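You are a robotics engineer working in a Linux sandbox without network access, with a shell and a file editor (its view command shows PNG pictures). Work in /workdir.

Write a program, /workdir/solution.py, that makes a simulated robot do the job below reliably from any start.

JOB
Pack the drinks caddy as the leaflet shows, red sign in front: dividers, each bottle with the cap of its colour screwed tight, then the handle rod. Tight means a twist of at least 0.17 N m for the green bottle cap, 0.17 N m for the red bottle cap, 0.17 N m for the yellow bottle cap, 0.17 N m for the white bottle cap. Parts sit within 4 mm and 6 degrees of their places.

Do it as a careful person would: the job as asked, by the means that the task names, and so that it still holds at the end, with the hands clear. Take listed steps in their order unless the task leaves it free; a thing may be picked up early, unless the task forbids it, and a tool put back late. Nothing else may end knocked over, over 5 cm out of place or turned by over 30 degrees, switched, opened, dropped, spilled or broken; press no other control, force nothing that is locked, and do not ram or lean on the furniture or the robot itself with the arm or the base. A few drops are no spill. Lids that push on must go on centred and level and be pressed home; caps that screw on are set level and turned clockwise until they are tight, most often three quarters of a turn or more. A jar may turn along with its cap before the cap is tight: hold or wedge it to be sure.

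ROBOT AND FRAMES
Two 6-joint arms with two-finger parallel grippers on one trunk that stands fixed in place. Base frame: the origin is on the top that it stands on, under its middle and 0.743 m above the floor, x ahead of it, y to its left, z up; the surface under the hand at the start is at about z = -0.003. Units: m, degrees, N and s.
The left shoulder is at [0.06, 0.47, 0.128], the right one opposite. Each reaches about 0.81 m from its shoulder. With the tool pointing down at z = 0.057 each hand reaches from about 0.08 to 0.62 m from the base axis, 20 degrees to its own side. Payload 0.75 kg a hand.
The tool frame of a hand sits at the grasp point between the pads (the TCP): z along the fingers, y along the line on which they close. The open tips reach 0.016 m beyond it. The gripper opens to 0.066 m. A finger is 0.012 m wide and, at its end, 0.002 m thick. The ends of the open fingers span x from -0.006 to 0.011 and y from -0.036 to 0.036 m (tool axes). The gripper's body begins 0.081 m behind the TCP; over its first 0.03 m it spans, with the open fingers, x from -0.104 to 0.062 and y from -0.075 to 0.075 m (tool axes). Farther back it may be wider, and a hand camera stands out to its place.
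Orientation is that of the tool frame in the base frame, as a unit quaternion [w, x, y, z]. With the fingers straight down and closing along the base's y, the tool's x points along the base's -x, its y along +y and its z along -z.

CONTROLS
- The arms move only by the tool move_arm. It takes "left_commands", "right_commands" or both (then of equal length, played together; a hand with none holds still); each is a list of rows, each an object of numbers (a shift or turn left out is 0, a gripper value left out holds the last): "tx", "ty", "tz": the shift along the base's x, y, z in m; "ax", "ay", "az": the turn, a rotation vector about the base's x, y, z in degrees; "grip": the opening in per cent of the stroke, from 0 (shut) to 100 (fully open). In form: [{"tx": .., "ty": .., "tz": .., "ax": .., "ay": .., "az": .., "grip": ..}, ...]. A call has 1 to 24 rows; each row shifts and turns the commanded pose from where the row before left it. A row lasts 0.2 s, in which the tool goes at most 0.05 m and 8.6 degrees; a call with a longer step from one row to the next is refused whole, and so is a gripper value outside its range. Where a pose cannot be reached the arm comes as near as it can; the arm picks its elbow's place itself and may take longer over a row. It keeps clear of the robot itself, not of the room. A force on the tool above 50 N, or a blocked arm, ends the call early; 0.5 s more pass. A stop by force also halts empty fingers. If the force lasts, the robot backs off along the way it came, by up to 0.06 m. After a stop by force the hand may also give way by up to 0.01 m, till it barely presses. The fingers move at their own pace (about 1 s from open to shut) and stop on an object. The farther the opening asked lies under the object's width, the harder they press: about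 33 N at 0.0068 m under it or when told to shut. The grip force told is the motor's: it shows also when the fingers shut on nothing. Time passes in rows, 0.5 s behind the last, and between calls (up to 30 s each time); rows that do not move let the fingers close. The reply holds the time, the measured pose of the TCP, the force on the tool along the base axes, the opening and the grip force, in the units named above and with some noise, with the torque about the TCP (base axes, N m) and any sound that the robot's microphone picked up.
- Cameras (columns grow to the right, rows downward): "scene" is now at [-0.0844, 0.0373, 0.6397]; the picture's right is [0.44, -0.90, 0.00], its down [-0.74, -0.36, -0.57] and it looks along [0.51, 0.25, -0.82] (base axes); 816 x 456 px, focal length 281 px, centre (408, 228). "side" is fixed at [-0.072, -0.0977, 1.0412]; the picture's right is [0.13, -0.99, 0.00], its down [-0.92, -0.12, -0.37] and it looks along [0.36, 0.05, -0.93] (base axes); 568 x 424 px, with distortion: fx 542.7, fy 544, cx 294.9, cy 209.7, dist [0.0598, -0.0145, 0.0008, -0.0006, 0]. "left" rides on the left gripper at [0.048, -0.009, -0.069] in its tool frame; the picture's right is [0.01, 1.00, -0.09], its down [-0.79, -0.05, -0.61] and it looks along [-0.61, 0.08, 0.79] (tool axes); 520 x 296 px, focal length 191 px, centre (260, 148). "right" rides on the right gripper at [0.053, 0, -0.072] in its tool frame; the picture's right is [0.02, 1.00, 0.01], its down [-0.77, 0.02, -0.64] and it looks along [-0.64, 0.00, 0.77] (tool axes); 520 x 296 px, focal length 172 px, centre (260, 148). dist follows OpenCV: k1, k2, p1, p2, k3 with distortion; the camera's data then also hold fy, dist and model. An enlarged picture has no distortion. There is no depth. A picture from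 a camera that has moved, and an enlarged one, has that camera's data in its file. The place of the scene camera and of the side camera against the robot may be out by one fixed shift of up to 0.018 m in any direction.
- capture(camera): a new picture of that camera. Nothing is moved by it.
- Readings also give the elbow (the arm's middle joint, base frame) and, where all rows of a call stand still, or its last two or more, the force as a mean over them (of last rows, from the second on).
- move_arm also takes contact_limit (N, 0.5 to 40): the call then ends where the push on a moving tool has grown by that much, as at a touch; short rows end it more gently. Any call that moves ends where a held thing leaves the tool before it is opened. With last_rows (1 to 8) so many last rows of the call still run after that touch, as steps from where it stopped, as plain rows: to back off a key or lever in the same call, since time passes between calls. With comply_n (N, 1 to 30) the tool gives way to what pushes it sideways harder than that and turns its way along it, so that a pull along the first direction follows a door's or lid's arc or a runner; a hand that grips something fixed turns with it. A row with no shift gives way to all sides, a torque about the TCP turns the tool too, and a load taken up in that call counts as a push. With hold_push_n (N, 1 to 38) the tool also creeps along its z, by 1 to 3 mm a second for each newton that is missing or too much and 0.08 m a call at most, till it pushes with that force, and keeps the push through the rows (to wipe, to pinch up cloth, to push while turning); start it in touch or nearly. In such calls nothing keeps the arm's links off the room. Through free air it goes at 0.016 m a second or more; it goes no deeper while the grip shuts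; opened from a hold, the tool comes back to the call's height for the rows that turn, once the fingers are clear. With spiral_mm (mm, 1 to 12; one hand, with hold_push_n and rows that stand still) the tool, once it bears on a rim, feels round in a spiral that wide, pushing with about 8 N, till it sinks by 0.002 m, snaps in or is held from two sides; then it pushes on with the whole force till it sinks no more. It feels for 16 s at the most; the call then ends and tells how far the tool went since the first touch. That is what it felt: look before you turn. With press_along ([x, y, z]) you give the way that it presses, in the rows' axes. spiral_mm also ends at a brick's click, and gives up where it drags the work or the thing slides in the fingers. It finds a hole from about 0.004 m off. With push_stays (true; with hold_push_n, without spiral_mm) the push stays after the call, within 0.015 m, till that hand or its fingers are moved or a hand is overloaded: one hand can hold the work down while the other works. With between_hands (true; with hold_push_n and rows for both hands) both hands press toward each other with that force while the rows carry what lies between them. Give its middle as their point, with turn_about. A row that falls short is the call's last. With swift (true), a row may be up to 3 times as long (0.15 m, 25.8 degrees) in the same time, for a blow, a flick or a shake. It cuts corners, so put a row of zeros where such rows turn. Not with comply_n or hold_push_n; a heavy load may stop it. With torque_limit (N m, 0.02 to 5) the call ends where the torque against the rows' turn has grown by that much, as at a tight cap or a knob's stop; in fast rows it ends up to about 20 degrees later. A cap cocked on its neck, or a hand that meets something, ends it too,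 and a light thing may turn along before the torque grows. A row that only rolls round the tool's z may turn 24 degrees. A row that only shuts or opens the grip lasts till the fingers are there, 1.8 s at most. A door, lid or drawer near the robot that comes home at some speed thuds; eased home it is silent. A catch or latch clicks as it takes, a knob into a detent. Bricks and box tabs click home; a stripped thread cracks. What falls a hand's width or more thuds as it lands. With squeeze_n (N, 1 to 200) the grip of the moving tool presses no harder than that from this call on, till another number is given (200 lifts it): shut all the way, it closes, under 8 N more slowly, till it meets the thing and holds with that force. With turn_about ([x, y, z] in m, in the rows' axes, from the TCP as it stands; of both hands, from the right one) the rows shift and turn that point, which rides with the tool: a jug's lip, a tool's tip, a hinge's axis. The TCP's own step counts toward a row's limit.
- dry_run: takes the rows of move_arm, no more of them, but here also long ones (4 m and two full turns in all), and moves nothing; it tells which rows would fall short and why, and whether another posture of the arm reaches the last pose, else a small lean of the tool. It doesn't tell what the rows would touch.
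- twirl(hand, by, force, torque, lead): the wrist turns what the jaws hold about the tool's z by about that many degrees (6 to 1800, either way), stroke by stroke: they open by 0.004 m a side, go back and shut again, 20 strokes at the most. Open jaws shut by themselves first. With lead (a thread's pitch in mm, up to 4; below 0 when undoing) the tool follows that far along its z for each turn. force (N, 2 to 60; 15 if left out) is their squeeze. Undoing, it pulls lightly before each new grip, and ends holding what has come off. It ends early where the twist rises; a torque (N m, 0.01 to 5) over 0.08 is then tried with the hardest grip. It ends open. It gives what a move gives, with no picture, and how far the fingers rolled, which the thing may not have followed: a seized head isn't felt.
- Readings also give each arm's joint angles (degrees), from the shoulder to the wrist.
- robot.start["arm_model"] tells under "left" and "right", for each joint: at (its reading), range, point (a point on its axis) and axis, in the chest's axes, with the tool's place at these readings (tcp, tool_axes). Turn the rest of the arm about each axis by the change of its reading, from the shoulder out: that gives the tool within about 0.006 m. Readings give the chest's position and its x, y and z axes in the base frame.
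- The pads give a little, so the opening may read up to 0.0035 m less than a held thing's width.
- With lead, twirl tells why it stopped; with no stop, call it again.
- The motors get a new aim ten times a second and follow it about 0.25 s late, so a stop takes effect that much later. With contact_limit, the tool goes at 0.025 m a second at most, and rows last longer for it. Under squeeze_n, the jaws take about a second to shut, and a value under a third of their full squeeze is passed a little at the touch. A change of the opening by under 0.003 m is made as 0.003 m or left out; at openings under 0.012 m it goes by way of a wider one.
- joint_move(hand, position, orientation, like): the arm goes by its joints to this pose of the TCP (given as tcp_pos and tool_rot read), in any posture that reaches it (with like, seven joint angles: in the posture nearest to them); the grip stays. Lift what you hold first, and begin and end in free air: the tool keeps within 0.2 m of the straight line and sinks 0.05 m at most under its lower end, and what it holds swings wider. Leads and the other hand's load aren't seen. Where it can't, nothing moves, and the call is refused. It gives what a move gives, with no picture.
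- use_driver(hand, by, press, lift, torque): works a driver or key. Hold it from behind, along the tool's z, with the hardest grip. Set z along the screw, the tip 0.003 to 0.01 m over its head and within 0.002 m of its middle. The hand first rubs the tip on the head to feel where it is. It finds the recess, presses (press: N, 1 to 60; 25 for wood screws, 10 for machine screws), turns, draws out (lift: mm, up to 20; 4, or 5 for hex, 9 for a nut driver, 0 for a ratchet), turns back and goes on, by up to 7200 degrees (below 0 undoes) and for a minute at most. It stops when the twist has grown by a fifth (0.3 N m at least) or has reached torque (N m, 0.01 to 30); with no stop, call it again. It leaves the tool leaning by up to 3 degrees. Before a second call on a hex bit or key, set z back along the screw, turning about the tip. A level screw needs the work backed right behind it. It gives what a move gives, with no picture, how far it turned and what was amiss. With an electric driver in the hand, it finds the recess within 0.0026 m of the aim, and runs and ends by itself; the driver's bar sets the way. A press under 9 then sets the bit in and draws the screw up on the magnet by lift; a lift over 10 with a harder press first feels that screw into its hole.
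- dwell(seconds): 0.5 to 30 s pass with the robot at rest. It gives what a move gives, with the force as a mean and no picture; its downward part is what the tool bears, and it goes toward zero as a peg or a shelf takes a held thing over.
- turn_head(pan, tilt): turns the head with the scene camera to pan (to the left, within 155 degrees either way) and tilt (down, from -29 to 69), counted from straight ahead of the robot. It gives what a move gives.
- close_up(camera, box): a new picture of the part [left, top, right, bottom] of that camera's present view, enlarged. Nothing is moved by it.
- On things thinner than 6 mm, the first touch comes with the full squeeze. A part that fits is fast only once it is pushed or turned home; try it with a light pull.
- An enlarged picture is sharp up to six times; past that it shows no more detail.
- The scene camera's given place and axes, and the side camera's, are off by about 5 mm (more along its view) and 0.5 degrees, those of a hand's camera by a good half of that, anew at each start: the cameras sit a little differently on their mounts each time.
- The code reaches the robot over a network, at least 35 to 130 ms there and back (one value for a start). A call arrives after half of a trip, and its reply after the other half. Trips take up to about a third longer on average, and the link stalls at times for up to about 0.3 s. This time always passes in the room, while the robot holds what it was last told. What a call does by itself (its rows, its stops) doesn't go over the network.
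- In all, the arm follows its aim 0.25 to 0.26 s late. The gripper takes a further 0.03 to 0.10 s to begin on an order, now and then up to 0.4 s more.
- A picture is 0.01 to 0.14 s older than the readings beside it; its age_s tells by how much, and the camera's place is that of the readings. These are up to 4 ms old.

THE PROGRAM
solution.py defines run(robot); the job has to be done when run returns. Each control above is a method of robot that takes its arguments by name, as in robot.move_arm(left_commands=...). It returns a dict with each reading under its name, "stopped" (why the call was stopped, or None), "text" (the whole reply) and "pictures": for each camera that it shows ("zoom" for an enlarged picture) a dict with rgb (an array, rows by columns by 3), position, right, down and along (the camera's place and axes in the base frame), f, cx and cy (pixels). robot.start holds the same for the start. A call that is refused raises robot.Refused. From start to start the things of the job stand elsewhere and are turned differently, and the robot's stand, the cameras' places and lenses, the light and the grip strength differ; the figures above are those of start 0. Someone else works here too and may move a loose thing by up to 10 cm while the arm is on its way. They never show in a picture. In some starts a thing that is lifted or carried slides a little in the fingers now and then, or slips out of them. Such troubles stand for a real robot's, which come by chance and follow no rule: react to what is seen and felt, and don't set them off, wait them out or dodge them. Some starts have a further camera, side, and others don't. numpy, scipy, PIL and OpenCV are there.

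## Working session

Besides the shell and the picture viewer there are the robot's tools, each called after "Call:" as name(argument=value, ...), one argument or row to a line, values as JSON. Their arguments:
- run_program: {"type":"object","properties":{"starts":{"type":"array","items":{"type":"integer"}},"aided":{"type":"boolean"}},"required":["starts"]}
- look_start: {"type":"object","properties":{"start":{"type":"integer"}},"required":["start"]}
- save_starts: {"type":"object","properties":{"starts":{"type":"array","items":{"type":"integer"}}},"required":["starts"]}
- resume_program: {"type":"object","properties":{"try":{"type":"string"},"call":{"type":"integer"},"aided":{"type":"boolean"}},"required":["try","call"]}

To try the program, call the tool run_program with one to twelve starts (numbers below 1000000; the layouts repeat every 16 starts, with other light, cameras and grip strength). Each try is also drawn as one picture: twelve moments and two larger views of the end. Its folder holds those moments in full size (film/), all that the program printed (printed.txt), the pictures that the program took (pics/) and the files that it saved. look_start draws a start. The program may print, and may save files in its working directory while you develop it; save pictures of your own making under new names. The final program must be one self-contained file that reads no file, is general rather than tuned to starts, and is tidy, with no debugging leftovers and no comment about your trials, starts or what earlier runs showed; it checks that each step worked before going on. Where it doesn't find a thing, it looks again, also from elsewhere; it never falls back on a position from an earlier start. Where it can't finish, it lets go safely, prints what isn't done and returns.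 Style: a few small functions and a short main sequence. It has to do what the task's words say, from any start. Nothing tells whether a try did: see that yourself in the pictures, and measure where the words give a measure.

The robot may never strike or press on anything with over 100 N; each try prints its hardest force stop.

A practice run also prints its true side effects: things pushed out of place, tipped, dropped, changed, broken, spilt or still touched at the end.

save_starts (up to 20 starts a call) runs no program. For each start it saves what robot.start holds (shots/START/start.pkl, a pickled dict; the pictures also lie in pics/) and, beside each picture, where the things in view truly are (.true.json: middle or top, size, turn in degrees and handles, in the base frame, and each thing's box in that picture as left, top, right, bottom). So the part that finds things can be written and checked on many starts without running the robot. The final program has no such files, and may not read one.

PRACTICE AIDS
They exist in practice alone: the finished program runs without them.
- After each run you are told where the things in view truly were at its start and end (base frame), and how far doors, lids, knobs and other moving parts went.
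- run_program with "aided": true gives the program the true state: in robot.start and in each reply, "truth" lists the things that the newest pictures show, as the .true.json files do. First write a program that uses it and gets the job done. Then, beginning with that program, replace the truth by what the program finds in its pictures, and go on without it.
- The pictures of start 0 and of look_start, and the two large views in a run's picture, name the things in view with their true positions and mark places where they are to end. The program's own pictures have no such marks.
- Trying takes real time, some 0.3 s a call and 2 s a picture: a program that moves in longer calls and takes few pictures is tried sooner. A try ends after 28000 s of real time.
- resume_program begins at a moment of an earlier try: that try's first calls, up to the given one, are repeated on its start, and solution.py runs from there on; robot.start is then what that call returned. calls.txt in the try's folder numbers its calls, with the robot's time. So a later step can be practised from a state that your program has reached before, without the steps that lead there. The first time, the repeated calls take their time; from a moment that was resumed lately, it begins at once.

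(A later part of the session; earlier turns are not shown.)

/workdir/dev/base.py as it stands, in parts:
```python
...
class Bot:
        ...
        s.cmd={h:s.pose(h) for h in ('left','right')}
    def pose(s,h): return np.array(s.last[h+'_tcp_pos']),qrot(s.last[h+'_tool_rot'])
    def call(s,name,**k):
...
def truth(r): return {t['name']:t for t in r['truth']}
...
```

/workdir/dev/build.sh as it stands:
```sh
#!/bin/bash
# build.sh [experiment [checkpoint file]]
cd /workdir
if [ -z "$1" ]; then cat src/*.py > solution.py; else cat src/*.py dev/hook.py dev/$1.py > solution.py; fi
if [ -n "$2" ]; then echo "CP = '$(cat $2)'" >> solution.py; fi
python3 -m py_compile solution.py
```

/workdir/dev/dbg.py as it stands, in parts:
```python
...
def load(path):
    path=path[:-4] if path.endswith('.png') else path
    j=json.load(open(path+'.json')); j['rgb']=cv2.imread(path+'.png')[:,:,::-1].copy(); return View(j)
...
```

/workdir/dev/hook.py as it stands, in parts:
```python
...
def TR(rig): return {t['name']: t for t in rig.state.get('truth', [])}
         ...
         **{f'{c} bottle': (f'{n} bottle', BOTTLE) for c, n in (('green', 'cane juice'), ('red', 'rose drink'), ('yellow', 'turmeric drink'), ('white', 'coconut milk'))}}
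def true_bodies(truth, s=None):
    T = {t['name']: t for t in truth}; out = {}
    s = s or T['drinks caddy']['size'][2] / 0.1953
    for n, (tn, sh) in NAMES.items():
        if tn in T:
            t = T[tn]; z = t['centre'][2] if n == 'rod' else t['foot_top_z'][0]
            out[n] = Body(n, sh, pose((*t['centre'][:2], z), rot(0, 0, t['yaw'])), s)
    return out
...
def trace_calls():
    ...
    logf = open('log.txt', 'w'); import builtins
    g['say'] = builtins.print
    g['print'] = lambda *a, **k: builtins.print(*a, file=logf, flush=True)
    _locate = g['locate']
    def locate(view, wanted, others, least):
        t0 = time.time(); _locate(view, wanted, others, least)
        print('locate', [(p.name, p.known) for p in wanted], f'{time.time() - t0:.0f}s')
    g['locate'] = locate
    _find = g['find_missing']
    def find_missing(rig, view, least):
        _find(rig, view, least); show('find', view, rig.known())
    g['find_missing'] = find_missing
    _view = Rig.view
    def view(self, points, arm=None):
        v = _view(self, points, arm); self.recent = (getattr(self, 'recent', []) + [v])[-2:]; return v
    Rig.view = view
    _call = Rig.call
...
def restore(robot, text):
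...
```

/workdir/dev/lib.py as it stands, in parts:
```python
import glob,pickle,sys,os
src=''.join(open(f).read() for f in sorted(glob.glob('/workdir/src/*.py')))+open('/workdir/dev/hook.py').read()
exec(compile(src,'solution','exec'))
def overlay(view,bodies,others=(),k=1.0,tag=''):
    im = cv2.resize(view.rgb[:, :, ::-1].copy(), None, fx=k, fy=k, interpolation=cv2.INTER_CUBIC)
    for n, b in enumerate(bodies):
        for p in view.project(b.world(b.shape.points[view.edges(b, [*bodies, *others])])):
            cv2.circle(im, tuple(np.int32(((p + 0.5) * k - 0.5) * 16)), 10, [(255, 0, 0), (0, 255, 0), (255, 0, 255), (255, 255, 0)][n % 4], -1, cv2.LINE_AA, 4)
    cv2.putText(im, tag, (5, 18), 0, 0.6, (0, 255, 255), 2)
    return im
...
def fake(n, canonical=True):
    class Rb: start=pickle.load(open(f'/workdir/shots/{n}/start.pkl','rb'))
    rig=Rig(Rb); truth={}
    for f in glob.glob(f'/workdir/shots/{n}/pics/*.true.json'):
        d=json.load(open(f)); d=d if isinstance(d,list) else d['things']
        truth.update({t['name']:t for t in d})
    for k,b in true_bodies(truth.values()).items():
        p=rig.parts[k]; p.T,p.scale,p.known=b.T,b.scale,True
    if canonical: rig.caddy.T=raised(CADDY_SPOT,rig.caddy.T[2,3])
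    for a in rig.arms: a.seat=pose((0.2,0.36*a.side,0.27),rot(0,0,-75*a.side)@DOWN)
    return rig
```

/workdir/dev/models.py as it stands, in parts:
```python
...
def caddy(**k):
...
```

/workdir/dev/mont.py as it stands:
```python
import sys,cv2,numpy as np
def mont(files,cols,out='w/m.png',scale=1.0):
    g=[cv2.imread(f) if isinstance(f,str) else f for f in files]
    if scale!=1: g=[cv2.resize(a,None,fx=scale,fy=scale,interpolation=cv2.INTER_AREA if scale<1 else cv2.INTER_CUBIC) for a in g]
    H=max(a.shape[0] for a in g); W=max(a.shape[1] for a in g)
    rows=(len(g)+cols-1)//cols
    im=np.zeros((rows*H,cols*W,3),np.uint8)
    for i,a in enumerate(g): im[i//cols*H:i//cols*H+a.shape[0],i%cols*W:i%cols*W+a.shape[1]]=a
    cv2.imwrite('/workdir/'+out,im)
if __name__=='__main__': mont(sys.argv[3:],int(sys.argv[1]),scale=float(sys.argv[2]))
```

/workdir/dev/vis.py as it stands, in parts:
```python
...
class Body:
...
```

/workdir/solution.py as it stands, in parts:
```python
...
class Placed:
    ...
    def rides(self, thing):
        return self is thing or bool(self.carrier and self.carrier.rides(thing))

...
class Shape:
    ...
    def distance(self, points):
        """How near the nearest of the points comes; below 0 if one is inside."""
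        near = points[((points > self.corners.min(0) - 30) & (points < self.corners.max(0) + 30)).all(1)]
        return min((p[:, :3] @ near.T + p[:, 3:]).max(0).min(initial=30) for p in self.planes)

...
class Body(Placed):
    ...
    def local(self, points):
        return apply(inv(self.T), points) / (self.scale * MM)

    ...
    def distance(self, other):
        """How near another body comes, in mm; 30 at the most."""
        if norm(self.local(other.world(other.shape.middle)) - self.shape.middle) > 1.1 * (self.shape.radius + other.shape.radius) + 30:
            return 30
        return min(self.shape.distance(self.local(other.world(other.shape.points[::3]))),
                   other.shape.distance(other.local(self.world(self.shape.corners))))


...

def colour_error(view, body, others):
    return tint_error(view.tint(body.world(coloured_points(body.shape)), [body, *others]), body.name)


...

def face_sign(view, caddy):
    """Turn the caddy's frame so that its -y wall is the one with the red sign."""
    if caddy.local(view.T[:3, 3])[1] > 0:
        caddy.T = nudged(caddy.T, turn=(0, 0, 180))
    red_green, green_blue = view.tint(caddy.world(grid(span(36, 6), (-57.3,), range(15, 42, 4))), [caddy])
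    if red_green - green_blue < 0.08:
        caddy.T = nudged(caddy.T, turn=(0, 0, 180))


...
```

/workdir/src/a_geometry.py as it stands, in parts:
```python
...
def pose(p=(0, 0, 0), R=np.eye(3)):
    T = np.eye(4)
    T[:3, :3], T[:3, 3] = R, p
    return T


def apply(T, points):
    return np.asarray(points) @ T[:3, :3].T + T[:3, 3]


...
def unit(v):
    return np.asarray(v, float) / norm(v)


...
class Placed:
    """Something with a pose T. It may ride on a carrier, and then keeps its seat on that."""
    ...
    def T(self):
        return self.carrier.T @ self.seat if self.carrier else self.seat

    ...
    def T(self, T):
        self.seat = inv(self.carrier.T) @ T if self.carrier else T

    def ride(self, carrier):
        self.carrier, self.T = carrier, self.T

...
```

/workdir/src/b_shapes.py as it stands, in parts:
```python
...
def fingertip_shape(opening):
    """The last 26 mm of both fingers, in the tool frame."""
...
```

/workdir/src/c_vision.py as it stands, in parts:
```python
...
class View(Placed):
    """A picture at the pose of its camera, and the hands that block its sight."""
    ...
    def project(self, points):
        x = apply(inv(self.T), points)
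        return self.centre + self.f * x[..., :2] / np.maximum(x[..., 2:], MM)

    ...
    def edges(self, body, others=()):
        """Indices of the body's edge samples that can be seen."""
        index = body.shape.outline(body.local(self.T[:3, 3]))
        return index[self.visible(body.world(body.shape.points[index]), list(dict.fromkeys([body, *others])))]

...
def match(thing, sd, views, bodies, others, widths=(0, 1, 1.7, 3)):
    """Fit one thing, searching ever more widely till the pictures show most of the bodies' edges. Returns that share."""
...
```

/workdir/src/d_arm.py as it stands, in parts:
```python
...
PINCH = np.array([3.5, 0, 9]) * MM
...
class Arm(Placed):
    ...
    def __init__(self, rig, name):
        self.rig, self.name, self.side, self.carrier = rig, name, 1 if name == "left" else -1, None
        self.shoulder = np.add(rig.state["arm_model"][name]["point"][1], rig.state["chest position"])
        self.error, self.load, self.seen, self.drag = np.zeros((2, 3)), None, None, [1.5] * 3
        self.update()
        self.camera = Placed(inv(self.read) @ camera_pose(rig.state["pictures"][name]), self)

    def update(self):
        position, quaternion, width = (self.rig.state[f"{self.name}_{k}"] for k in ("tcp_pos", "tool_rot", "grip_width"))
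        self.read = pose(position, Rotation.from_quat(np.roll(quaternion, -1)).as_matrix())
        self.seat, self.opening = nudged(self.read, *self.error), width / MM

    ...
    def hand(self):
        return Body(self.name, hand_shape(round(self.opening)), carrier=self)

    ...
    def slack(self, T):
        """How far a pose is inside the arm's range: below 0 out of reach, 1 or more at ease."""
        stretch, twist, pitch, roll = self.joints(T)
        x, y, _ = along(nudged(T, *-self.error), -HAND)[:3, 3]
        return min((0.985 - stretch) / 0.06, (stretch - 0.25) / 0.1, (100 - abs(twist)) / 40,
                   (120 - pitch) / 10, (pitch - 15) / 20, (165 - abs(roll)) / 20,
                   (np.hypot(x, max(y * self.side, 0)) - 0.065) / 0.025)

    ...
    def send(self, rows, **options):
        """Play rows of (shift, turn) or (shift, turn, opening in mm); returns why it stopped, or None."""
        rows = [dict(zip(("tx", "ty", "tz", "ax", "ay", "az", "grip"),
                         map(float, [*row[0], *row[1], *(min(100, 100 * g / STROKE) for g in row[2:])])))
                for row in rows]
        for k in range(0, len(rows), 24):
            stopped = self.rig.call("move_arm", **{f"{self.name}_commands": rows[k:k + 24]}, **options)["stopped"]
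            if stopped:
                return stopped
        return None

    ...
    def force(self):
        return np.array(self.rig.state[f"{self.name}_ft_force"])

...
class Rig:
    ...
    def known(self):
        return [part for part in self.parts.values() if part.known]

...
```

Call:
run_program(
  starts=[0,2,3,4],
  aided=true,
)

```text
start 0: the program ran to its end; ended at 0 s after 1 calls; force stops 0; side effects: none; picture: runs/019_start0/film.png
truly, at the start (base frame, m): drinks caddy middle [0.231, -0.067, 0.096], turned -118.0 degrees; long pale divider middle [0.345, 0.263, 0.04], turned -127.0 degrees; short dark divider middle [0.341, 0.192, 0.04], turned 177.0 degrees; cane juice bottle middle [0.503, -0.119, 0.065], turned 55.0 degrees; rose drink bottle middle [0.494, -0.048, 0.065], turned -9.0 degrees; turmeric drink bottle middle [0.416, -0.023, 0.065], turned -97.0 degrees; coconut milk bottle middle [0.413, -0.117, 0.065], turned 61.0 degrees; handle rod middle [0.349, 0.334, 0.025], turned 177.0 degrees; green bottle cap middle [0.314, 0.108, 0.016], turned 149.0 degrees; red bottle cap middle [0.423, 0.136, 0.016], turned 68.0 degrees; yellow bottle cap middle [0.364, 0.12, 0.016], turned -163.0 degrees; white bottle cap middle [0.254, 0.117, 0.016], turned 6.0 degrees; divider board middle [0.343, 0.228, 0.01], turned -3.0 degrees; bottle tray middle [0.454, -0.08, 0.004], turned -99.0 degrees; packed snack box middle [0.689, 0.19, 0.228], turned -88.0 degrees; packed snack box middle [0.699, 0.188, 0.171], turned -90.0 degrees
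truly, at the end (base frame, m): drinks caddy middle [0.231, -0.067, 0.096], turned -118.0 degrees; long pale divider middle [0.345, 0.263, 0.04], turned -127.0 degrees; short dark divider middle [0.341, 0.192, 0.04], turned 177.0 degrees; cane juice bottle middle [0.503, -0.119, 0.065], turned 55.0 degrees; rose drink bottle middle [0.494, -0.048, 0.065], turned -9.0 degrees; turmeric drink bottle middle [0.416, -0.023, 0.065], turned -97.0 degrees; coconut milk bottle middle [0.413, -0.117, 0.065], turned 61.0 degrees; handle rod middle [0.349, 0.334, 0.025], turned 177.0 degrees; green bottle cap middle [0.314, 0.108, 0.016], turned 149.0 degrees; red bottle cap middle [0.423, 0.136, 0.016], turned 68.0 degrees; yellow bottle cap middle [0.364, 0.12, 0.016], turned -163.0 degrees; white bottle cap middle [0.254, 0.117, 0.016], turned 6.0 degrees; divider board middle [0.343, 0.228, 0.01], turned -3.0 degrees; bottle tray middle [0.454, -0.08, 0.004], turned -99.0 degrees; packed snack box middle [0.689, 0.19, 0.228], turned -88.0 degrees; packed snack box middle [0.699, 0.188, 0.171], turned -90.0 degrees
ate
    search(arm.camera, sd, view, [tips])
    ~~~~~~^^^^^^^^^^^^^^^^^^^^^^^^^^^^^^
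  File "solution.py", line 459, in search
    outlines = [o for view in views for o in [Outline(view, bodies, others)] if o.points.size]
                              ^^^^^
TypeError: 'View' object is not iterable

start 2: the program ran to its end; ended at 0 s after 1 calls; force stops 0; side effects: none; picture: runs/019_start2/film.png
truly, at the start (base frame, m): drinks caddy middle [0.189, -0.062, 0.089], turned -85.0 degrees; long pale divider middle [0.262, 0.282, 0.034], turned 177.0 degrees; short dark divider middle [0.264, 0.192, 0.034], turned 74.0 degrees; cane juice bottle middle [0.369, -0.019, 0.058], turned -98.0 degrees; rose drink bottle middle [0.411, -0.107, 0.058], turned -123.0 degrees; turmeric drink bottle middle [0.43, -0.035, 0.058], turned 15.0 degrees; coconut milk bottle middle [0.351, -0.1, 0.058], turned -97.0 degrees; handle rod middle [0.268, 0.336, 0.018], turned 175.0 degrees; green bottle cap middle [0.336, 0.138, 0.01], turned 173.0 degrees; red bottle cap middle [0.164, 0.118, 0.01], turned -10.0 degrees; yellow bottle cap middle [0.221, 0.127, 0.01], turned 142.0 degrees; white bottle cap middle [0.275, 0.122, 0.01], turned -66.0 degrees; divider board middle [0.258, 0.23, 0.004], turned -5.0 degrees; bottle tray middle [0.396, -0.064, -0.003], turned -97.0 degrees; leaflet middle [0.625, -0.197, 0.12], turned -88.0 degrees; packed snack box middle [0.594, 0.236, 0.213], turned -81.0 degrees
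truly, at the end (base frame, m): drinks caddy middle [0.189, -0.062, 0.089], turned -85.0 degrees; long pale divider middle [0.262, 0.282, 0.034], turned 177.0 degrees; short dark divider middle [0.264, 0.192, 0.034], turned 74.0 degrees; cane juice bottle middle [0.369, -0.019, 0.058], turned -98.0 degrees; rose drink bottle middle [0.411, -0.107, 0.058], turned -123.0 degrees; turmeric drink bottle middle [0.43, -0.035, 0.058], turned 15.0 degrees; coconut milk bottle middle [0.351, -0.1, 0.058], turned -97.0 degrees; handle rod middle [0.268, 0.336, 0.018], turned 175.0 degrees; green bottle cap middle [0.336, 0.138, 0.01], turned 173.0 degrees; red bottle cap middle [0.164, 0.118, 0.01], turned -10.0 degrees; yellow bottle cap middle [0.221, 0.127, 0.01], turned 142.0 degrees; white bottle cap middle [0.275, 0.122, 0.01], turned -66.0 degrees; divider board middle [0.258, 0.23, 0.004], turned -5.0 degrees; bottle tray middle [0.396, -0.064, -0.003], turned -97.0 degrees; leaflet middle [0.625, -0.197, 0.12], turned -88.0 degrees; packed snack box middle [0.594, 0.236, 0.213], turned -81.0 degrees
ate
    search(arm.camera, sd, view, [tips])
    ~~~~~~^^^^^^^^^^^^^^^^^^^^^^^^^^^^^^
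  File "solution.py", line 459, in search
    outlines = [o for view in views for o in [Outline(view, bodies, others)] if o.points.size]
                              ^^^^^
TypeError: 'View' object is not iterable

start 3: the program ran to its end; ended at 0 s after 1 calls; force stops 0; side effects: none; picture: runs/019_start3/film.png
truly, at the start (base frame, m): drinks caddy middle [0.187, -0.064, 0.101], turned -112.0 degrees; long pale divider middle [0.318, 0.244, 0.043], turned -146.0 degrees; short dark divider middle [0.311, 0.169, 0.043], turned 75.0 degrees; cane juice bottle middle [0.458, -0.074, 0.068], turned -7.0 degrees; rose drink bottle middle [0.342, -0.13, 0.068], turned 112.0 degrees; turmeric drink bottle middle [0.363, -0.047, 0.068], turned -143.0 degrees; coconut milk bottle middle [0.428, -0.15, 0.068], turned 130.0 degrees; handle rod middle [0.31, 0.316, 0.027], turned 175.0 degrees; green bottle cap middle [0.391, 0.135, 0.017], turned -135.0 degrees; red bottle cap middle [0.207, 0.113, 0.017], turned 113.0 degrees; yellow bottle cap middle [0.267, 0.074, 0.017], turned 172.0 degrees; white bottle cap middle [0.321, 0.09, 0.017], turned 0.0 degrees; divider board middle [0.301, 0.204, 0.011], turned -5.0 degrees; packed snack box middle [0.643, 0.174, 0.22], turned -92.0 degrees; bottle tray middle [0.403, -0.091, 0.004], turned -99.0 degrees; packed snack box middle [0.654, 0.171, 0.168], turned -95.0 degrees
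truly, at the end (base frame, m): drinks caddy middle [0.187, -0.064, 0.101], turned -112.0 degrees; long pale divider middle [0.318, 0.244, 0.043], turned -146.0 degrees; short dark divider middle [0.311, 0.169, 0.043], turned 75.0 degrees; cane juice bottle middle [0.458, -0.074, 0.068], turned -7.0 degrees; rose drink bottle middle [0.342, -0.13, 0.068], turned 112.0 degrees; turmeric drink bottle middle [0.363, -0.047, 0.068], turned -143.0 degrees; coconut milk bottle middle [0.428, -0.15, 0.068], turned 130.0 degrees; handle rod middle [0.31, 0.316, 0.027], turned 175.0 degrees; green bottle cap middle [0.391, 0.135, 0.017], turned -135.0 degrees; red bottle cap middle [0.207, 0.113, 0.017], turned 113.0 degrees; yellow bottle cap middle [0.267, 0.074, 0.017], turned 172.0 degrees; white bottle cap middle [0.321, 0.09, 0.017], turned 0.0 degrees; divider board middle [0.301, 0.204, 0.011], turned -5.0 degrees; packed snack box middle [0.643, 0.174, 0.22], turned -92.0 degrees; bottle tray middle [0.403, -0.091, 0.004], turned -99.0 degrees; packed snack box middle [0.654, 0.171, 0.168], turned -95.0 degrees
ate
    search(arm.camera, sd, view, [tips])
    ~~~~~~^^^^^^^^^^^^^^^^^^^^^^^^^^^^^^
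  File "solution.py", line 459, in search
    outlines = [o for view in views for o in [Outline(view, bodies, others)] if o.points.size]
                              ^^^^^
TypeError: 'View' object is not iterable

start 4: the program ran to its end; ended at 0 s after 1 calls; force stops 0; side effects: none; picture: runs/019_start4/film.png
truly, at the start (base frame, m): drinks caddy middle [0.233, -0.001, 0.087], turned -91.0 degrees; long pale divider middle [0.252, 0.296, 0.036], turned -174.0 degrees; short dark divider middle [0.258, 0.23, 0.036], turned 99.0 degrees; cane juice bottle middle [0.393, -0.082, 0.058], turned 5.0 degrees; rose drink bottle middle [0.454, -0.054, 0.058], turned 38.0 degrees; turmeric drink bottle middle [0.484, 0.011, 0.058], turned -94.0 degrees; coconut milk bottle middle [0.389, 0.022, 0.058], turned -129.0 degrees; handle rod middle [0.221, 0.353, 0.019], turned -6.0 degrees; green bottle cap middle [0.201, 0.137, 0.013], turned -11.0 degrees; red bottle cap middle [0.33, 0.201, 0.013], turned -7.0 degrees; yellow bottle cap middle [0.29, 0.168, 0.013], turned -68.0 degrees; white bottle cap middle [0.248, 0.151, 0.013], turned 42.0 degrees; divider board middle [0.255, 0.263, 0.008], turned 6.0 degrees; bottle tray middle [0.425, -0.018, 0.002], turned -85.0 degrees; packed snack box middle [0.616, 0.276, 0.228], turned -68.0 degrees; packed snack box middle [0.627, 0.278, 0.17], turned -71.0 degrees
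truly, at the end (base frame, m): drinks caddy middle [0.233, -0.001, 0.087], turned -91.0 degrees; long pale divider middle [0.252, 0.296, 0.036], turned -174.0 degrees; short dark divider middle [0.258, 0.23, 0.036], turned 99.0 degrees; cane juice bottle middle [0.393, -0.082, 0.058], turned 5.0 degrees; rose drink bottle middle [0.454, -0.054, 0.058], turned 38.0 degrees; turmeric drink bottle middle [0.484, 0.011, 0.058], turned -94.0 degrees; coconut milk bottle middle [0.389, 0.022, 0.058], turned -129.0 degrees; handle rod middle [0.221, 0.353, 0.019], turned -6.0 degrees; green bottle cap middle [0.201, 0.137, 0.013], turned -11.0 degrees; red bottle cap middle [0.33, 0.201, 0.013], turned -7.0 degrees; yellow bottle cap middle [0.29, 0.168, 0.013], turned -68.0 degrees; white bottle cap middle [0.248, 0.151, 0.013], turned 42.0 degrees; divider board middle [0.255, 0.263, 0.008], turned 6.0 degrees; bottle tray middle [0.425, -0.018, 0.002], turned -85.0 degrees; packed snack box middle [0.616, 0.276, 0.228], turned -68.0 degrees; packed snack box middle [0.627, 0.278, 0.17], turned -71.0 degrees
ate
    search(arm.camera, sd, view, [tips])
    ~~~~~~^^^^^^^^^^^^^^^^^^^^^^^^^^^^^^
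  File "solution.py", line 459, in search
    outlines = [o for view in views for o in [Outline(view, bodies, others)] if o.points.size]
                              ^^^^^
TypeError: 'View' object is not iterable
```

```bash
cd /workdir && sed -i 's/search(arm.camera, sd, view, \[tips\])/search(arm.camera, sd, [view], [tips])/' src/d_arm.py && cat > dev/mock.py <<'EOF'
"""python3 dev/mock.py layouts... : runs solution.py on an ideal robot with blank pictures (smoke test, reach, clearance)."""
import sys,os,pickle,glob,json,runpy,numpy as np,builtins
from scipy.spatial.transform import Rotation as Ro
os.makedirs('/workdir/w/mock',exist_ok=True); os.chdir('/workdir/w/mock')
def go(n):
    g={'__name__':'s'}; src=open('/workdir/solution.py').read()
    exec(compile(src,'/workdir/solution.py','exec'),g)
    if 'true_bodies' not in g: exec(open('/workdir/dev/hook.py').read(),g)
    g['RECORD']=False; g['show']=lambda *a,**k:None
    st=pickle.load(open(f'/workdir/shots/{n}/start.pkl','rb')); truth={}
    for f in glob.glob(f'/workdir/shots/{n}/pics/*.true.json'):
        d=json.load(open(f)); d=d if isinstance(d,list) else d['things']; truth.update({t['name']:t for t in d})
    TB=g['true_bodies'](truth.values()); rigs=[]; count={'fit':0,'search':0}; worst={}
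    init=g['Rig'].__init__
    def ini(self,*a): init(self,*a); rigs.append(self)
    g['Rig'].__init__=ini
    _fit,_search=g['fit'],g['search']
    def fit(views,bodies,free,*a,**k):
        count['fit']+=1
        if count['fit']%25==1: _fit(views,bodies,free,*a,**k)
        return {b:0.8 for b in [*bodies,'all']}
    def search(thing,*a,**k):
        count['search']+=1
        if count['search']%25==1: T=thing.T; _search(thing,*a,**k); thing.T=T
    g['fit'],g['search']=fit,search
    g['colour_error']=lambda *a:0.0
    def find_missing(rig,view,least):
        for k,p in rig.parts.items():
            if not p.known and k in TB: p.carrier=None; p.T,p.scale,p.known=TB[k].T,TB[k].scale,True
    g['find_missing']=find_missing; g['face_sign']=lambda *a:None
    class Robot:
        start=st
        class Refused(Exception): pass
        def __init__(s): s.n=0
        def reply(s,**k):
            s.n+=1; return {**{a:b for a,b in rigs[-1].state.items() if a!='pictures'},'stopped':None,'text':'','pictures':{},**k}
        def move_arm(s,**k):
            rig=rigs[-1]; out={}
            for arm in rig.arms:
                h=arm.name; rows=k.get(h+'_commands')
                if not rows: continue
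                assert len(rows)<=24
                p=np.array(rig.state[h+'_tcp_pos'],float); R=Ro.from_quat(np.roll(rig.state[h+'_tool_rot'],-1)); w=rig.state[h+'_grip_width']
                for r in rows:
                    d=np.array([r['tx'],r['ty'],r['tz']]); t=np.array([r['ax'],r['ay'],r['az']])
                    roll=np.linalg.norm(np.cross(t,R.as_matrix()[:,2]))<0.3
                    assert np.linalg.norm(d)<=0.05 and np.linalg.norm(t)<=(24 if roll else 8.6),r
                    p=p+d; R=Ro.from_rotvec(t,degrees=True)*R; T=g['nudged'](g['pose'](p,R.as_matrix()),*arm.error)
                    if 'grip' in r:
                        assert 0<=r['grip']<=100; w=r['grip']*0.00066
                        if w<0.002 and rig.known():
                            P=g['apply'](T,g['PINCH']); near=min(rig.known(),key=lambda b:b.shape.distance(b.local(P[None]))-5*(b.shape is g['CAP']))
                            w={'caddy':9,'divider':5,'bottle':26,'cap':35,'rod':14}[near.name.split()[-1]]*near.scale*.001-.001 if near.shape.distance(near.local(P[None]))<3 else 0
                    sl=arm.slack(T)
                    if sl<0.05: worst[h,'slack']=min(worst.get((h,'slack'),(9,)),(round(float(sl),2),s.n))
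                    hand=g['Body']('',g['hand_shape'](round(w*1000)),T)
                    for b in rig.known():
                        if b.rides(arm) or b.shape.distance(b.local(g['apply'](T,g['PINCH'])[None]))<12: continue
                        dd=hand.distance(b)
                        if dd<5: key=(h,arm.load and arm.load.name,b.name); worst[key]=min(worst.get(key,(9,)),(round(float(dd),1),s.n))
                out.update({h+'_tcp_pos':list(p),h+'_tool_rot':list(np.roll(R.as_quat(),1)),h+'_grip_width':w,h+'_ft_force':[0,0,1.0]})
            if 'torque_limit' in k and s.n%7==0: out['stopped']='torque'
            return s.reply(**out)
        def turn_head(s,**k): return s.reply()
        def dwell(s,**k): return s.reply()
        def pic(s,c): p=st['pictures'][c]; return {**p,'rgb':np.full_like(p['rgb'],90)}
        def capture(s,camera): return s.reply(pictures={camera:s.pic(camera)})
        def close_up(s,camera,box): return s.reply(pictures={'zoom':s.pic(camera)})
    r=Robot(); g['run'](r); builtins.print(n,'calls',r.n,worst)
for n in sys.argv[1:]: go(int(n))
EOF
dev/build.sh e5 && time python3 dev/mock.py 0 3
```

```text
0 calls 323 {('left', None, 'short divider'): (4.6, 138), ('right', 'slack'): (-0.34, 230), ('right', None, 'caddy'): (4.1, 276)}
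3 calls 327 {('left', 'slack'): (-0.15, 1), ('left', None, 'long divider'): (5.0, 90), ('right', 'slack'): (-0.27, 154)}
real	0m31.613s
user	0m31.643s
sys	0m0.112s
```

Call:
run_program(
  starts=[0,2,3,4],
  aided=true,
)

```text
start 0: the program ran to its end; ended at 286 s after 264 calls; force stops 0; side effects: bottle rose is still touched; picture: runs/020_start0/film.png
truly, at the start (base frame, m): drinks caddy middle [0.231, -0.067, 0.096], turned -118.0 degrees; long pale divider middle [0.345, 0.263, 0.04], turned -127.0 degrees; short dark divider middle [0.341, 0.192, 0.04], turned 177.0 degrees; cane juice bottle middle [0.503, -0.119, 0.065], turned 55.0 degrees; rose drink bottle middle [0.494, -0.048, 0.065], turned -9.0 degrees; turmeric drink bottle middle [0.416, -0.023, 0.065], turned -97.0 degrees; coconut milk bottle middle [0.413, -0.117, 0.065], turned 61.0 degrees; handle rod middle [0.349, 0.334, 0.025], turned 177.0 degrees; green bottle cap middle [0.314, 0.108, 0.016], turned 149.0 degrees; red bottle cap middle [0.423, 0.136, 0.016], turned 68.0 degrees; yellow bottle cap middle [0.364, 0.12, 0.016], turned -163.0 degrees; white bottle cap middle [0.254, 0.117, 0.016], turned 6.0 degrees; divider board middle [0.343, 0.228, 0.01], turned -3.0 degrees; bottle tray middle [0.454, -0.08, 0.004], turned -99.0 degrees; packed snack box middle [0.689, 0.19, 0.228], turned -88.0 degrees; packed snack box middle [0.699, 0.188, 0.171], turned -90.0 degrees
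truly, at the end (base frame, m): drinks caddy middle [0.182, -0.023, 0.096], turned -87.0 degrees; long pale divider middle [0.182, -0.023, 0.037], turned -87.0 degrees; short dark divider middle [0.182, -0.023, 0.037], turned 3.0 degrees; cane juice bottle middle [0.155, 0.007, 0.067], turned 92.0 degrees; rose drink bottle middle [0.497, -0.12, 0.112], turned -8.0 degrees; turmeric drink bottle middle [0.416, -0.023, 0.065], turned -97.0 degrees; coconut milk bottle middle [0.413, -0.117, 0.065], turned 61.0 degrees; handle rod middle [0.349, 0.335, 0.025], turned 176.0 degrees; green bottle cap middle [0.313, 0.11, 0.016], turned 149.0 degrees; red bottle cap middle [0.423, 0.137, 0.016], turned 68.0 degrees; yellow bottle cap middle [0.363, 0.121, 0.016], turned -163.0 degrees; white bottle cap middle [0.253, 0.118, 0.016], turned 6.0 degrees; bottle tray middle [0.454, -0.08, 0.004], turned -99.0 degrees; leaflet middle [0.659, -0.225, 0.128], turned -91.0 degrees; divider board middle [0.343, 0.229, 0.01], turned -4.0 degrees; packed snack box middle [0.689, 0.19, 0.228], turned -88.0 degrees
(self, goal, *a, **k)
    ~~~~~^^^^^^^^^^^^^^^^^^^^^
  File "solution.py", line 580, in move
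    raise Trouble(f"the {self.name} arm was stopped: {stopped}")
<run_path>.Trouble: the right arm was stopped: stopped in row 6 (right hand): the arm was blocked; the commanded pose is now the measured one

start 2: the program ran to its end; ended at 192 s after 163 calls; force stops 0; side effects: bottle cane is still touched; picture: runs/020_start2/film.png
truly, at the start (base frame, m): drinks caddy middle [0.189, -0.062, 0.089], turned -85.0 degrees; long pale divider middle [0.262, 0.282, 0.034], turned 177.0 degrees; short dark divider middle [0.264, 0.192, 0.034], turned 74.0 degrees; cane juice bottle middle [0.369, -0.019, 0.058], turned -98.0 degrees; rose drink bottle middle [0.411, -0.107, 0.058], turned -123.0 degrees; turmeric drink bottle middle [0.43, -0.035, 0.058], turned 15.0 degrees; coconut milk bottle middle [0.351, -0.1, 0.058], turned -97.0 degrees; handle rod middle [0.268, 0.336, 0.018], turned 175.0 degrees; green bottle cap middle [0.336, 0.138, 0.01], turned 173.0 degrees; red bottle cap middle [0.164, 0.118, 0.01], turned -10.0 degrees; yellow bottle cap middle [0.221, 0.127, 0.01], turned 142.0 degrees; white bottle cap middle [0.275, 0.122, 0.01], turned -66.0 degrees; divider board middle [0.258, 0.23, 0.004], turned -5.0 degrees; bottle tray middle [0.396, -0.064, -0.003], turned -97.0 degrees; leaflet middle [0.625, -0.197, 0.12], turned -88.0 degrees; packed snack box middle [0.594, 0.236, 0.213], turned -81.0 degrees
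truly, at the end (base frame, m): drinks caddy middle [0.172, -0.062, 0.089], turned -88.0 degrees; long pale divider middle [0.172, -0.061, 0.031], turned 92.0 degrees; short dark divider middle [0.172, -0.061, 0.031], turned 2.0 degrees; cane juice bottle middle [0.369, -0.019, 0.058], turned -97.0 degrees; rose drink bottle middle [0.411, -0.107, 0.058], turned -123.0 degrees; turmeric drink bottle middle [0.43, -0.035, 0.058], turned 15.0 degrees; coconut milk bottle middle [0.351, -0.1, 0.058], turned -97.0 degrees; handle rod middle [0.268, 0.336, 0.018], turned 175.0 degrees; green bottle cap middle [0.336, 0.138, 0.01], turned 173.0 degrees; red bottle cap middle [0.164, 0.118, 0.01], turned -10.0 degrees; yellow bottle cap middle [0.221, 0.127, 0.01], turned 142.0 degrees; white bottle cap middle [0.275, 0.122, 0.01], turned -66.0 degrees; bottle tray middle [0.396, -0.064, -0.003], turned -97.0 degrees; divider board middle [0.258, 0.23, 0.004], turned -5.0 degrees; leaflet middle [0.625, -0.197, 0.12], turned -88.0 degrees; packed snack box middle [0.604, 0.236, 0.162], turned -83.0 degrees
 insert_bottle
    arm, place = pick(rig, [rig.right], part, grasps, places, 26)
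                 ~~~~^^^^^^^^^^^^^^^^^^^^^^^^^^^^^^^^^^^^^^^^^^^^
  File "solution.py", line 909, in pick
    raise Trouble(f"the fingers missed the {part.name}")
<run_path>.Trouble: the fingers missed the green bottle

start 3: the program ran to its end; ended at 445 s after 432 calls; force stops 0; side effects: none; picture: runs/020_start3/film.png
truly, at the start (base frame, m): drinks caddy middle [0.187, -0.064, 0.101], turned -112.0 degrees; long pale divider middle [0.318, 0.244, 0.043], turned -146.0 degrees; short dark divider middle [0.311, 0.169, 0.043], turned 75.0 degrees; cane juice bottle middle [0.458, -0.074, 0.068], turned -7.0 degrees; rose drink bottle middle [0.342, -0.13, 0.068], turned 112.0 degrees; turmeric drink bottle middle [0.363, -0.047, 0.068], turned -143.0 degrees; coconut milk bottle middle [0.428, -0.15, 0.068], turned 130.0 degrees; handle rod middle [0.31, 0.316, 0.027], turned 175.0 degrees; green bottle cap middle [0.391, 0.135, 0.017], turned -135.0 degrees; red bottle cap middle [0.207, 0.113, 0.017], turned 113.0 degrees; yellow bottle cap middle [0.267, 0.074, 0.017], turned 172.0 degrees; white bottle cap middle [0.321, 0.09, 0.017], turned 0.0 degrees; divider board middle [0.301, 0.204, 0.011], turned -5.0 degrees; packed snack box middle [0.643, 0.174, 0.22], turned -92.0 degrees; bottle tray middle [0.403, -0.091, 0.004], turned -99.0 degrees; packed snack box middle [0.654, 0.171, 0.168], turned -95.0 degrees
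truly, at the end (base frame, m): drinks caddy middle [0.188, -0.043, 0.101], turned -89.0 degrees; long pale divider middle [0.188, -0.043, 0.04], turned 91.0 degrees; short dark divider middle [0.188, -0.043, 0.04], turned 1.0 degrees; cane juice bottle middle [0.16, -0.008, 0.071], turned 94.0 degrees; rose drink bottle middle [0.162, -0.077, 0.071], turned -89.0 degrees; turmeric drink bottle middle [0.218, -0.007, 0.071], turned -94.0 degrees; coconut milk bottle middle [0.221, -0.076, 0.071], turned 91.0 degrees; handle rod middle [0.31, 0.316, 0.027], turned 175.0 degrees; green bottle cap middle [0.391, 0.135, 0.017], turned -135.0 degrees; red bottle cap middle [0.207, 0.113, 0.017], turned 113.0 degrees; yellow bottle cap middle [0.267, 0.074, 0.017], turned 172.0 degrees; white bottle cap middle [0.321, 0.09, 0.017], turned 0.0 degrees; divider board middle [0.301, 0.204, 0.011], turned -5.0 degrees; bottle tray middle [0.403, -0.091, 0.004], turned -99.0 degrees

start 4: the program ran to its end; ended at 143 s after 115 calls; force stops 0; side effects: drinks short is still touched; picture: runs/020_start4/film.png
truly, at the start (base frame, m): drinks caddy middle [0.233, -0.001, 0.087], turned -91.0 degrees; long pale divider middle [0.252, 0.296, 0.036], turned -174.0 degrees; short dark divider middle [0.258, 0.23, 0.036], turned 99.0 degrees; cane juice bottle middle [0.393, -0.082, 0.058], turned 5.0 degrees; rose drink bottle middle [0.454, -0.054, 0.058], turned 38.0 degrees; turmeric drink bottle middle [0.484, 0.011, 0.058], turned -94.0 degrees; coconut milk bottle middle [0.389, 0.022, 0.058], turned -129.0 degrees; handle rod middle [0.221, 0.353, 0.019], turned -6.0 degrees; green bottle cap middle [0.201, 0.137, 0.013], turned -11.0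 degrees; red bottle cap middle [0.33, 0.201, 0.013], turned -7.0 degrees; yellow bottle cap middle [0.29, 0.168, 0.013], turned -68.0 degrees; white bottle cap middle [0.248, 0.151, 0.013], turned 42.0 degrees; divider board middle [0.255, 0.263, 0.008], turned 6.0 degrees; bottle tray middle [0.425, -0.018, 0.002], turned -85.0 degrees; packed snack box middle [0.616, 0.276, 0.228], turned -68.0 degrees; packed snack box middle [0.627, 0.278, 0.17], turned -71.0 degrees
truly, at the end (base frame, m): drinks caddy middle [0.166, -0.115, 0.087], turned -88.0 degrees; long pale divider middle [0.165, -0.115, 0.033], turned 92.0 degrees; short dark divider middle [0.177, -0.047, 0.107], turned 180.0 degrees; cane juice bottle middle [0.393, -0.082, 0.058], turned 5.0 degrees; rose drink bottle middle [0.454, -0.054, 0.058], turned 38.0 degrees; turmeric drink bottle middle [0.484, 0.011, 0.058], turned -94.0 degrees; coconut milk bottle middle [0.389, 0.022, 0.058], turned -129.0 degrees; handle rod middle [0.22, 0.356, 0.019], turned -6.0 degrees; green bottle cap middle [0.2, 0.14, 0.013], turned -10.0 degrees; red bottle cap middle [0.329, 0.204, 0.013], turned -7.0 degrees; yellow bottle cap middle [0.289, 0.171, 0.013], turned -68.0 degrees; white bottle cap middle [0.248, 0.153, 0.013], turned 43.0 degrees; bottle tray middle [0.425, -0.018, 0.002], turned -85.0 degrees; divider board middle [0.254, 0.266, 0.008], turned 6.0 degrees; red checked towel middle [0.167, -0.678, 0.018], its own corners [[0.256, -0.615, 0.006], [0.197, -0.699, -0.004], [0.084, -0.775, -0.004], [0.194, -0.621, 0.015]], 20% lying open; leaflet middle [0.654, -0.105, 0.132], turned -84.0 degrees
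 if descend(rig, arm, Placed(pose(np.r_[aside, 0] * MM), mouth), 15, 5, -9):
       ~~~~~~~^^^^^^^^^^^^^^^^^^^^^^^^^^^^^^^^^^^^^^^^^^^^^^^^^^^^^^^^^^^^^^^^
  File "solution.py", line 932, in descend
    raise Trouble("the caddy is not where it was")
<run_path>.Trouble: the caddy is not where it was
```

```bash
cd /workdir && cat > dev/brief.py <<'EOF'
import sys,re
# brief.py log [from] [to]: one compact line per phase
t=open(sys.argv[1]).read()
if len(sys.argv)>2: t=t[t.index(sys.argv[2]):]
if len(sys.argv)>3 and sys.argv[3] in t: t=t[:t.index(sys.argv[3])]
out=[]
for l in t.splitlines():
    if l.startswith('Traceback'): out.append('\n'+t.strip().splitlines()[-1][:150]); break
    m=re.match(r'#(\d+) v(\d+) look (\w+) (.+?) (\d\.\d\d) +(load (\d\.\d\d) est \[(.*?)\]( true \[(.*?)\] tilt (\d+))?)?',l)
    if m:
        s=f'v{m[2]}:{m[5][1:]}'
        if m[7]: s+=f'/{m[7][1:]}'
        if m[10]:
            e=[float(a)-float(b) for a,b in zip(m[8].split(),m[10].split())]; e[3]=(e[3]+90)%180-90
            if max(map(abs,e[:3]))>1.9 or int(m[11])>2: s+='!'+','.join(f'{v:.0f}' for v in e)+f't{m[11]}'
        out.append(s)
    elif ' feed ' in l:
        F=re.findall(r'(-?[\d.]+) F(-?[\d.]+)',l)
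        out.append('ok' if 'True' in l else f'BLOCK({F[-1][0]},F{F[-1][1]})' if F else 'BLOCK')
    elif l.startswith('CHECK'): out.append('|'+' '.join(l.split()[1:3])+'\n')
    elif l.startswith('choose'): m=re.match(r'choose (.*?) (-?\d\.\d\d) (.)',l); out.append(f'ch{m[3]}{m[2]}')
    elif l.startswith(('locate','FED')): pass
    else: out.append('<'+re.sub(r' +',' ',l.strip())[:130]+'>')
print(' '.join(out))
EOF
for s in 0 2 3 4; do echo == $s; python3 dev/brief.py runs/020_start$s/log.txt; done
```

```text
== 0
v2:.63 v3:.58 <scale 1.0328570378794062 79.89713382720947> chr1.16 v4:.60 chr1.21 v5:.64 v7:.68/.68 ok v9:.70/.70 BLOCK(-8.3,F6.5) <#48 v10 caddy [187.36 -37.38 -5.48] -89.9 moved [ 2.36 2.62 -0.14] [ 0.45 -0.09 0.07] ([0.187, -0.049, 0.096], -90.0)> |caddy 48
 chl0.87 v11:.87 chl0.92 v12:.68 v14:.67/.78!-0,-0,3,1t2 ok v16:.71/.78!1,-0,2,1t1 ok v18:.71/.79 ok v20:.69/.80 BLOCK(-7.8,F12.2) v22:.66/.80 BLOCK(-3.9,F5.6) v24:.65/.80!2,0,-1,-0t2 BLOCK(-23.4,F7.9) v26:.67/.78!2,2,1,-1t2 BLOCK(-46.4,F8.0) v28:.66/.78!2,1,1,-1t1 BLOCK(-62.3,F6.9) v30:.67/.77!3,1,1,-0t2 BLOCK(-65.5,F6.0) v32:.69/.78!3,-0,-0,-1t2 ok v34:.68/.78!3,0,0,0t1 ok v36:.68/.79 ok BLOCK(-11.5,F11.4) v38:.63/.79 <#146 v39 caddy [182.04 -10.25 -5.5 ] -86.7 moved [-5.33 27.13 -0.02] [ 0.09 -0.09 3.18] ([0.182, -0.022, 0.096], -87.0)> |long 146
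 chl0.87 v40:.64 chl0.93 v41:.71 v43:.74/.68!-0,1,6,-1t4 ok v45:.73/.69!-0,1,4,-1t3 ok v47:.74/.75!-0,1,4,0t2 ok BLOCK(-3.1,F8.3) v49:.68/.79!0,2,4,-0t1 <#195 v50 caddy [182.48 -10.56 -5.74] -86.4 moved [ 0.44 -0.31 -0.24] [-0.01 0.01 0.35] ([0.182, -0.023, 0.096], -87.0)> |short 195
 chr1.04 chr1.04 v51:.61 chr1.15 v52:.64 v54:.65/.60!-2,1,3,-1t1 ok v56:.67/.60!-2,1,3,1t1 ok v58:.65/.60!-1,1,3,1t1 ok BLOCK(-4.5,F12.7) v60:.63/.61!0,-1,3,1t0 |green 245
 chr0.51 chr0.50 v61:.58 chr0.53 v62:.50 <#264 STOP stopped in row 6 (right hand): the arm was blocked; the commanded pose is now the measured one> 
<run_path>.Trouble: the right arm was stopped: stopped in row 6 (right hand): the arm was blocked; the commanded pose is now the measured one
== 2
v2:.54 v3:.60 <scale 1.01163564280201 78.46006441116333> chr1.16 v4:.68 chr1.21 v5:.72 v7:.64/.64!0,0,-8,0t7 ok v9:.69/.69 BLOCK(-2.1,F8.8) <#49 v10 caddy [178.4 -71.74 6.81] -89.7 moved [ -6.6 -31.74 0.36] [-0.43 -0.22 0.34] ([0.173, -0.068, 0.089], -89.0)> |caddy 49
 chl0.76 v11:.88 chl0.59 v12:.77 v14:.74/.79!2,-0,-0,-0t1 ok v16:.74/.80!3,-0,-1,0t0 ok v18:.73/.88!1,0,-3,1t1 ok v20:.74/.89!1,1,-3,-1t1 ok v22:.77/.89!1,0,-3,-0t1 ok ok v24:.72/.89!1,1,-3,-0t2 <#99 v25 caddy [177.09 -65.27 6.71] -88.1 moved [-1.31 6.48 -0.1 ] [ 0.01 -0.01 1.58] ([0.172, -0.061, 0.089], -88.0)> |long 99
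 chl0.69 v26:.71 chl0.82 v27:.75 v29:.74/.83!-0,1,-3,-1t0 ok v31:.74/.83!-0,0,-3,0t1 ok v33:.74/.81!-0,1,-2,-0t1 ok ok v35:.68/.90 <#151 v36 caddy [177.09 -65.36 6.86] -88.0 moved [ 0.01 -0.09 0.15] [0.01 0.03 0.09] ([0.172, -0.062, 0.089], -88.0)> |short 151
 chr1.11 chr1.11 v37:.67 chr1.15 v38:.62 
<run_path>.Trouble: the fingers missed the green bottle
== 3
v2:.47 v3:.44 <scale 1.0770859560200783 79.1992609500885> chr1.15 v4:.57 chr1.21 v5:.62 v7:.54/.54!-0,-0,-9,0t8 ok v9:.54/.54 BLOCK(-9.8,F8.9) <#46 v10 caddy [181.2 -41.58 6.51] -89.5 moved [-3.8 -1.58 0.02] [ 0.01 -0.13 0.49] ([0.187, -0.039, 0.101], -89.0)> |caddy 46
 chl0.83 v11:.75 chl0.91 v12:.86 v14:.68/.74!0,-1,1,-0t4 ok v16:.75/.77!-1,-0,3,0t1 ok v18:.74/.78!-2,0,3,1t1 BLOCK(-10.9,F7.0) v20:.71/.78!-1,-0,3,1t2 ok v22:.74/.78!-1,-0,4,0t2 ok v24:.72/.79!-2,-1,4,0t2 ok ok v26:.67/.81!1,0,2,-0t1 <#111 v27 caddy [181.94 -45.99 6.21] -88.9 moved [ 0.75 -4.4 -0.3 ] [-0. -0.03 0.58] ([0.188, -0.044, 0.101], -89.0)> |long 111
 chl0.66 v28:.81 chl0.70 v29:.86 v31:.70/.75!1,0,2,0t4 ok v33:.68/.71 ok v35:.67/.71 BLOCK(-8.7,F7.6) v37:.68/.72 ok v39:.70/.71!1,0,2,-0t2 ok v41:.68/.74 BLOCK(-8.7,F6.7) v43:.70/.72 ok v45:.68/.74 ok v47:.67/.75!-0,1,2,-1t1 BLOCK(-8.7,F9.0) v49:.69/.74!0,1,2,0t2 ok v51:.67/.72 ok v53:.69/.72 ok ok v55:.62/.78 <#205 v56 caddy [182.05 -45.65 6.04] -88.9 moved [ 0.11 0.33 -0.17] [ 0.01 -0.02 0.01] ([0.188, -0.043, 0.101], -89.0)> |short 205
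 chr1.00 chr1.00 v57:.64 chr1.09 v58:.60 v60:.70/.58!-4,4,-0,-1t1 ok v62:.65/.60!-4,2,2,-1t3 ok v64:.67/.59!-0,1,3,-2t4 ok BLOCK(-6.1,F8.4) v66:.64/.58 |green 262
 chr1.11 chr1.11 v67:.57 chr1.14 v68:.63 v70:.66/.57!5,-0,2,1t4 ok v72:.67/.59 ok v74:.66/.59!0,0,2,-0t2 ok BLOCK(-4.8,F15.2) v76:.65/.60!0,0,2,-0t1 |red 317
 chr1.09 chr1.09 v77:.60 chr1.15 v78:.58 v80:.66/.62!0,0,3,1t0 ok v82:.68/.63!1,-0,3,1t3 ok v84:.68/.63!2,-0,2,1t3 ok BLOCK(-5.4,F8.5) v86:.62/.65 |yellow 377
 chr1.12 chr1.12 v87:.56 chr1.15 v88:.51 v90:.69/.58 ok v92:.73/.51!2,-2,-0,-0t3 ok v94:.59/.51!2,-2,0,-1t3 ok BLOCK(-3.1,F13.5) v96:.60/.48 |white 428
 <#432 v97 caddy [182.23 -45.06 5.92] -89.1 moved [ 0.18 0.59 -0.12] [ 0.16 -0.07 -0.15] ([0.188, -0.043, 0.101], -89.0)> |bottles 432
 <567.7705385684967>
== 4
v2:.69 v3:.70 <scale 0.9391418144716974 74.91789722442627> chl1.15 v4:.66 chl1.21 v5:.74 v7:.73/.73 ok v9:.74/.74 BLOCK(-7.8,F5.9) <#52 v10 caddy [186.23 -39.86 -1.63] -89.4 moved [ 1.23 0.14 -0.31] [ 0.45 -0.32 0.6 ] ([0.179, -0.048, 0.087], -90.0)> |caddy 52
 chl0.56 v11:.70 chl0.61 v12:.81 v14:.76/.73 ok v16:.76/.71 ok v18:.77/.81 ok v20:.77/.82 ok v22:.77/.82 ok ok v24:.74/.78 <#100 v25 caddy [186.05 -36.88 -1.73] -88.8 moved [-0.18 2.97 -0.1 ] [ 0.11 -0.23 0.62] ([0.179, -0.045, 0.087], -89.0)> |long 100
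 chl0.76 v26:.82 chl0.79 v27:.84 v29:.25/.32!53,-41,30,-1t1 
<run_path>.Trouble: the caddy is not where it was
```

```bash
cd /workdir && cat >> dev/lib.py <<'EOF'
def replay(f, which='before'):
    d=pickle.load(open(f,'rb')); shots=[{**s,'rgb':cv2.imdecode(s['rgb'],1)} for s in d['shots']]
    class Rb:
        def close_up(self,**k): return {'pictures':{'zoom':shots[0 if k['camera']==d['args'][0] else 1]}}
    rig=restore(Rb(), d[which]); rig.state['truth']=d['truth'] or []
    arm=getattr(rig,d['args'][0]); other=[a for a in rig.arms if a is not arm][0]
    views=[View(s,a.camera,[x.hand() for x in rig.arms]) for s,a in zip(shots,(arm,other))]
    return rig,arm,rig.parts[d['args'][1]],views,d
EOF
cat > dev/t14.py <<'EOF'
exec(open('/workdir/dev/lib.py').read())
ims=[]
for run,true in (('020_start0',.198),('020_start2',.197),('020_start3',.211),('020_start4',.184)):
    out=[]
    for f in sorted(glob.glob(f'runs/{run}/k*.pkl')):
        rig,arm,target,views,d=replay(f,'after')
        if len(views)<2: continue
        true=TR(rig)['drinks caddy']['size'][2]/.1953
        tips=Body('t',fingertip_shape(arm.opening),arm.T); v=views[1]; v.hands=[h for h in v.hands if h.carrier is not arm]
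        ray=apply(arm.T,PINCH)-arm.camera.T[:3,3]; z=unit(ray); x=unit(np.cross(z,(0.1,1,0.2)))
        fr=Placed(pose(arm.T[:3,3],np.c_[x,np.cross(z,x),z])); tips.ride(fr)
        n=len(v.edges(tips,rig.known()))
        sh=fit([v],[tips],{tips:[.3,.3,3,.1,.1,.1]},rig.known())[tips]
        dl=(tips.T[:3,3]-arm.T[:3,3])@z
        out.append(f"{f[-7:-4]}:{100*(rig.caddy.scale/(1+dl/norm(ray))/true-1):.1f}({sh:.1f},{n})")
        if len(out) in (1,4) : 
            im=overlay(v,[tips],rig.known(),3); u,w=np.int32(v.project(tips.T[:3,3])*3); ims.append(im[max(w-150,0):w+150,max(u-200,0):u+200])
        if len(out)>13: break
    print(run,f'{100*(rig.caddy.scale/true-1):.1f}',' '.join(out))
mont(ims,4)
EOF
python3 dev/t14.py
```

```text
020_start0 1.9 007:1.9(0.0,0) 009:1.9(0.0,0) 014:1.9(0.0,0) 016:1.9(0.0,0) 018:1.9(0.0,0) 020:1.9(0.0,0) 022:1.9(0.0,0) 024:1.9(0.0,0) 026:1.9(0.0,0) 028:1.9(0.0,0) 030:1.9(0.0,0) 032:1.9(0.0,0) 034:1.9(0.0,0) 036:1.9(0.0,0)
020_start2 0.3 007:0.3(0.0,0) 009:0.3(0.0,0) 014:0.3(0.0,0) 016:0.3(0.0,0) 018:0.3(0.0,0) 020:0.3(0.0,0) 022:0.3(0.0,0) 024:0.3(0.0,0) 029:0.3(0.0,0) 031:0.3(0.0,0) 033:0.3(0.0,0) 035:0.3(0.0,0)
020_start3 0.6 007:-2.1(0.3,27) 009:-2.3(0.4,66) 014:0.6(0.0,0) 016:0.6(0.0,0) 018:0.6(0.0,0) 020:0.6(0.0,0) 022:0.6(0.0,0) 024:0.6(0.0,0) 026:0.6(0.0,0) 031:0.6(0.0,0) 033:0.6(0.0,0) 035:0.6(0.0,0) 037:0.6(0.0,0) 039:0.6(0.0,0)
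020_start4 0.8 007:0.1(0.6,53) 009:-0.0(0.5,74) 014:-1.6(0.5,31) 016:-0.6(0.4,14) 018:0.8(0.0,0) 020:0.8(0.0,0) 022:0.8(0.0,0) 024:0.8(0.0,0) 029:0.3(0.3,72)
```

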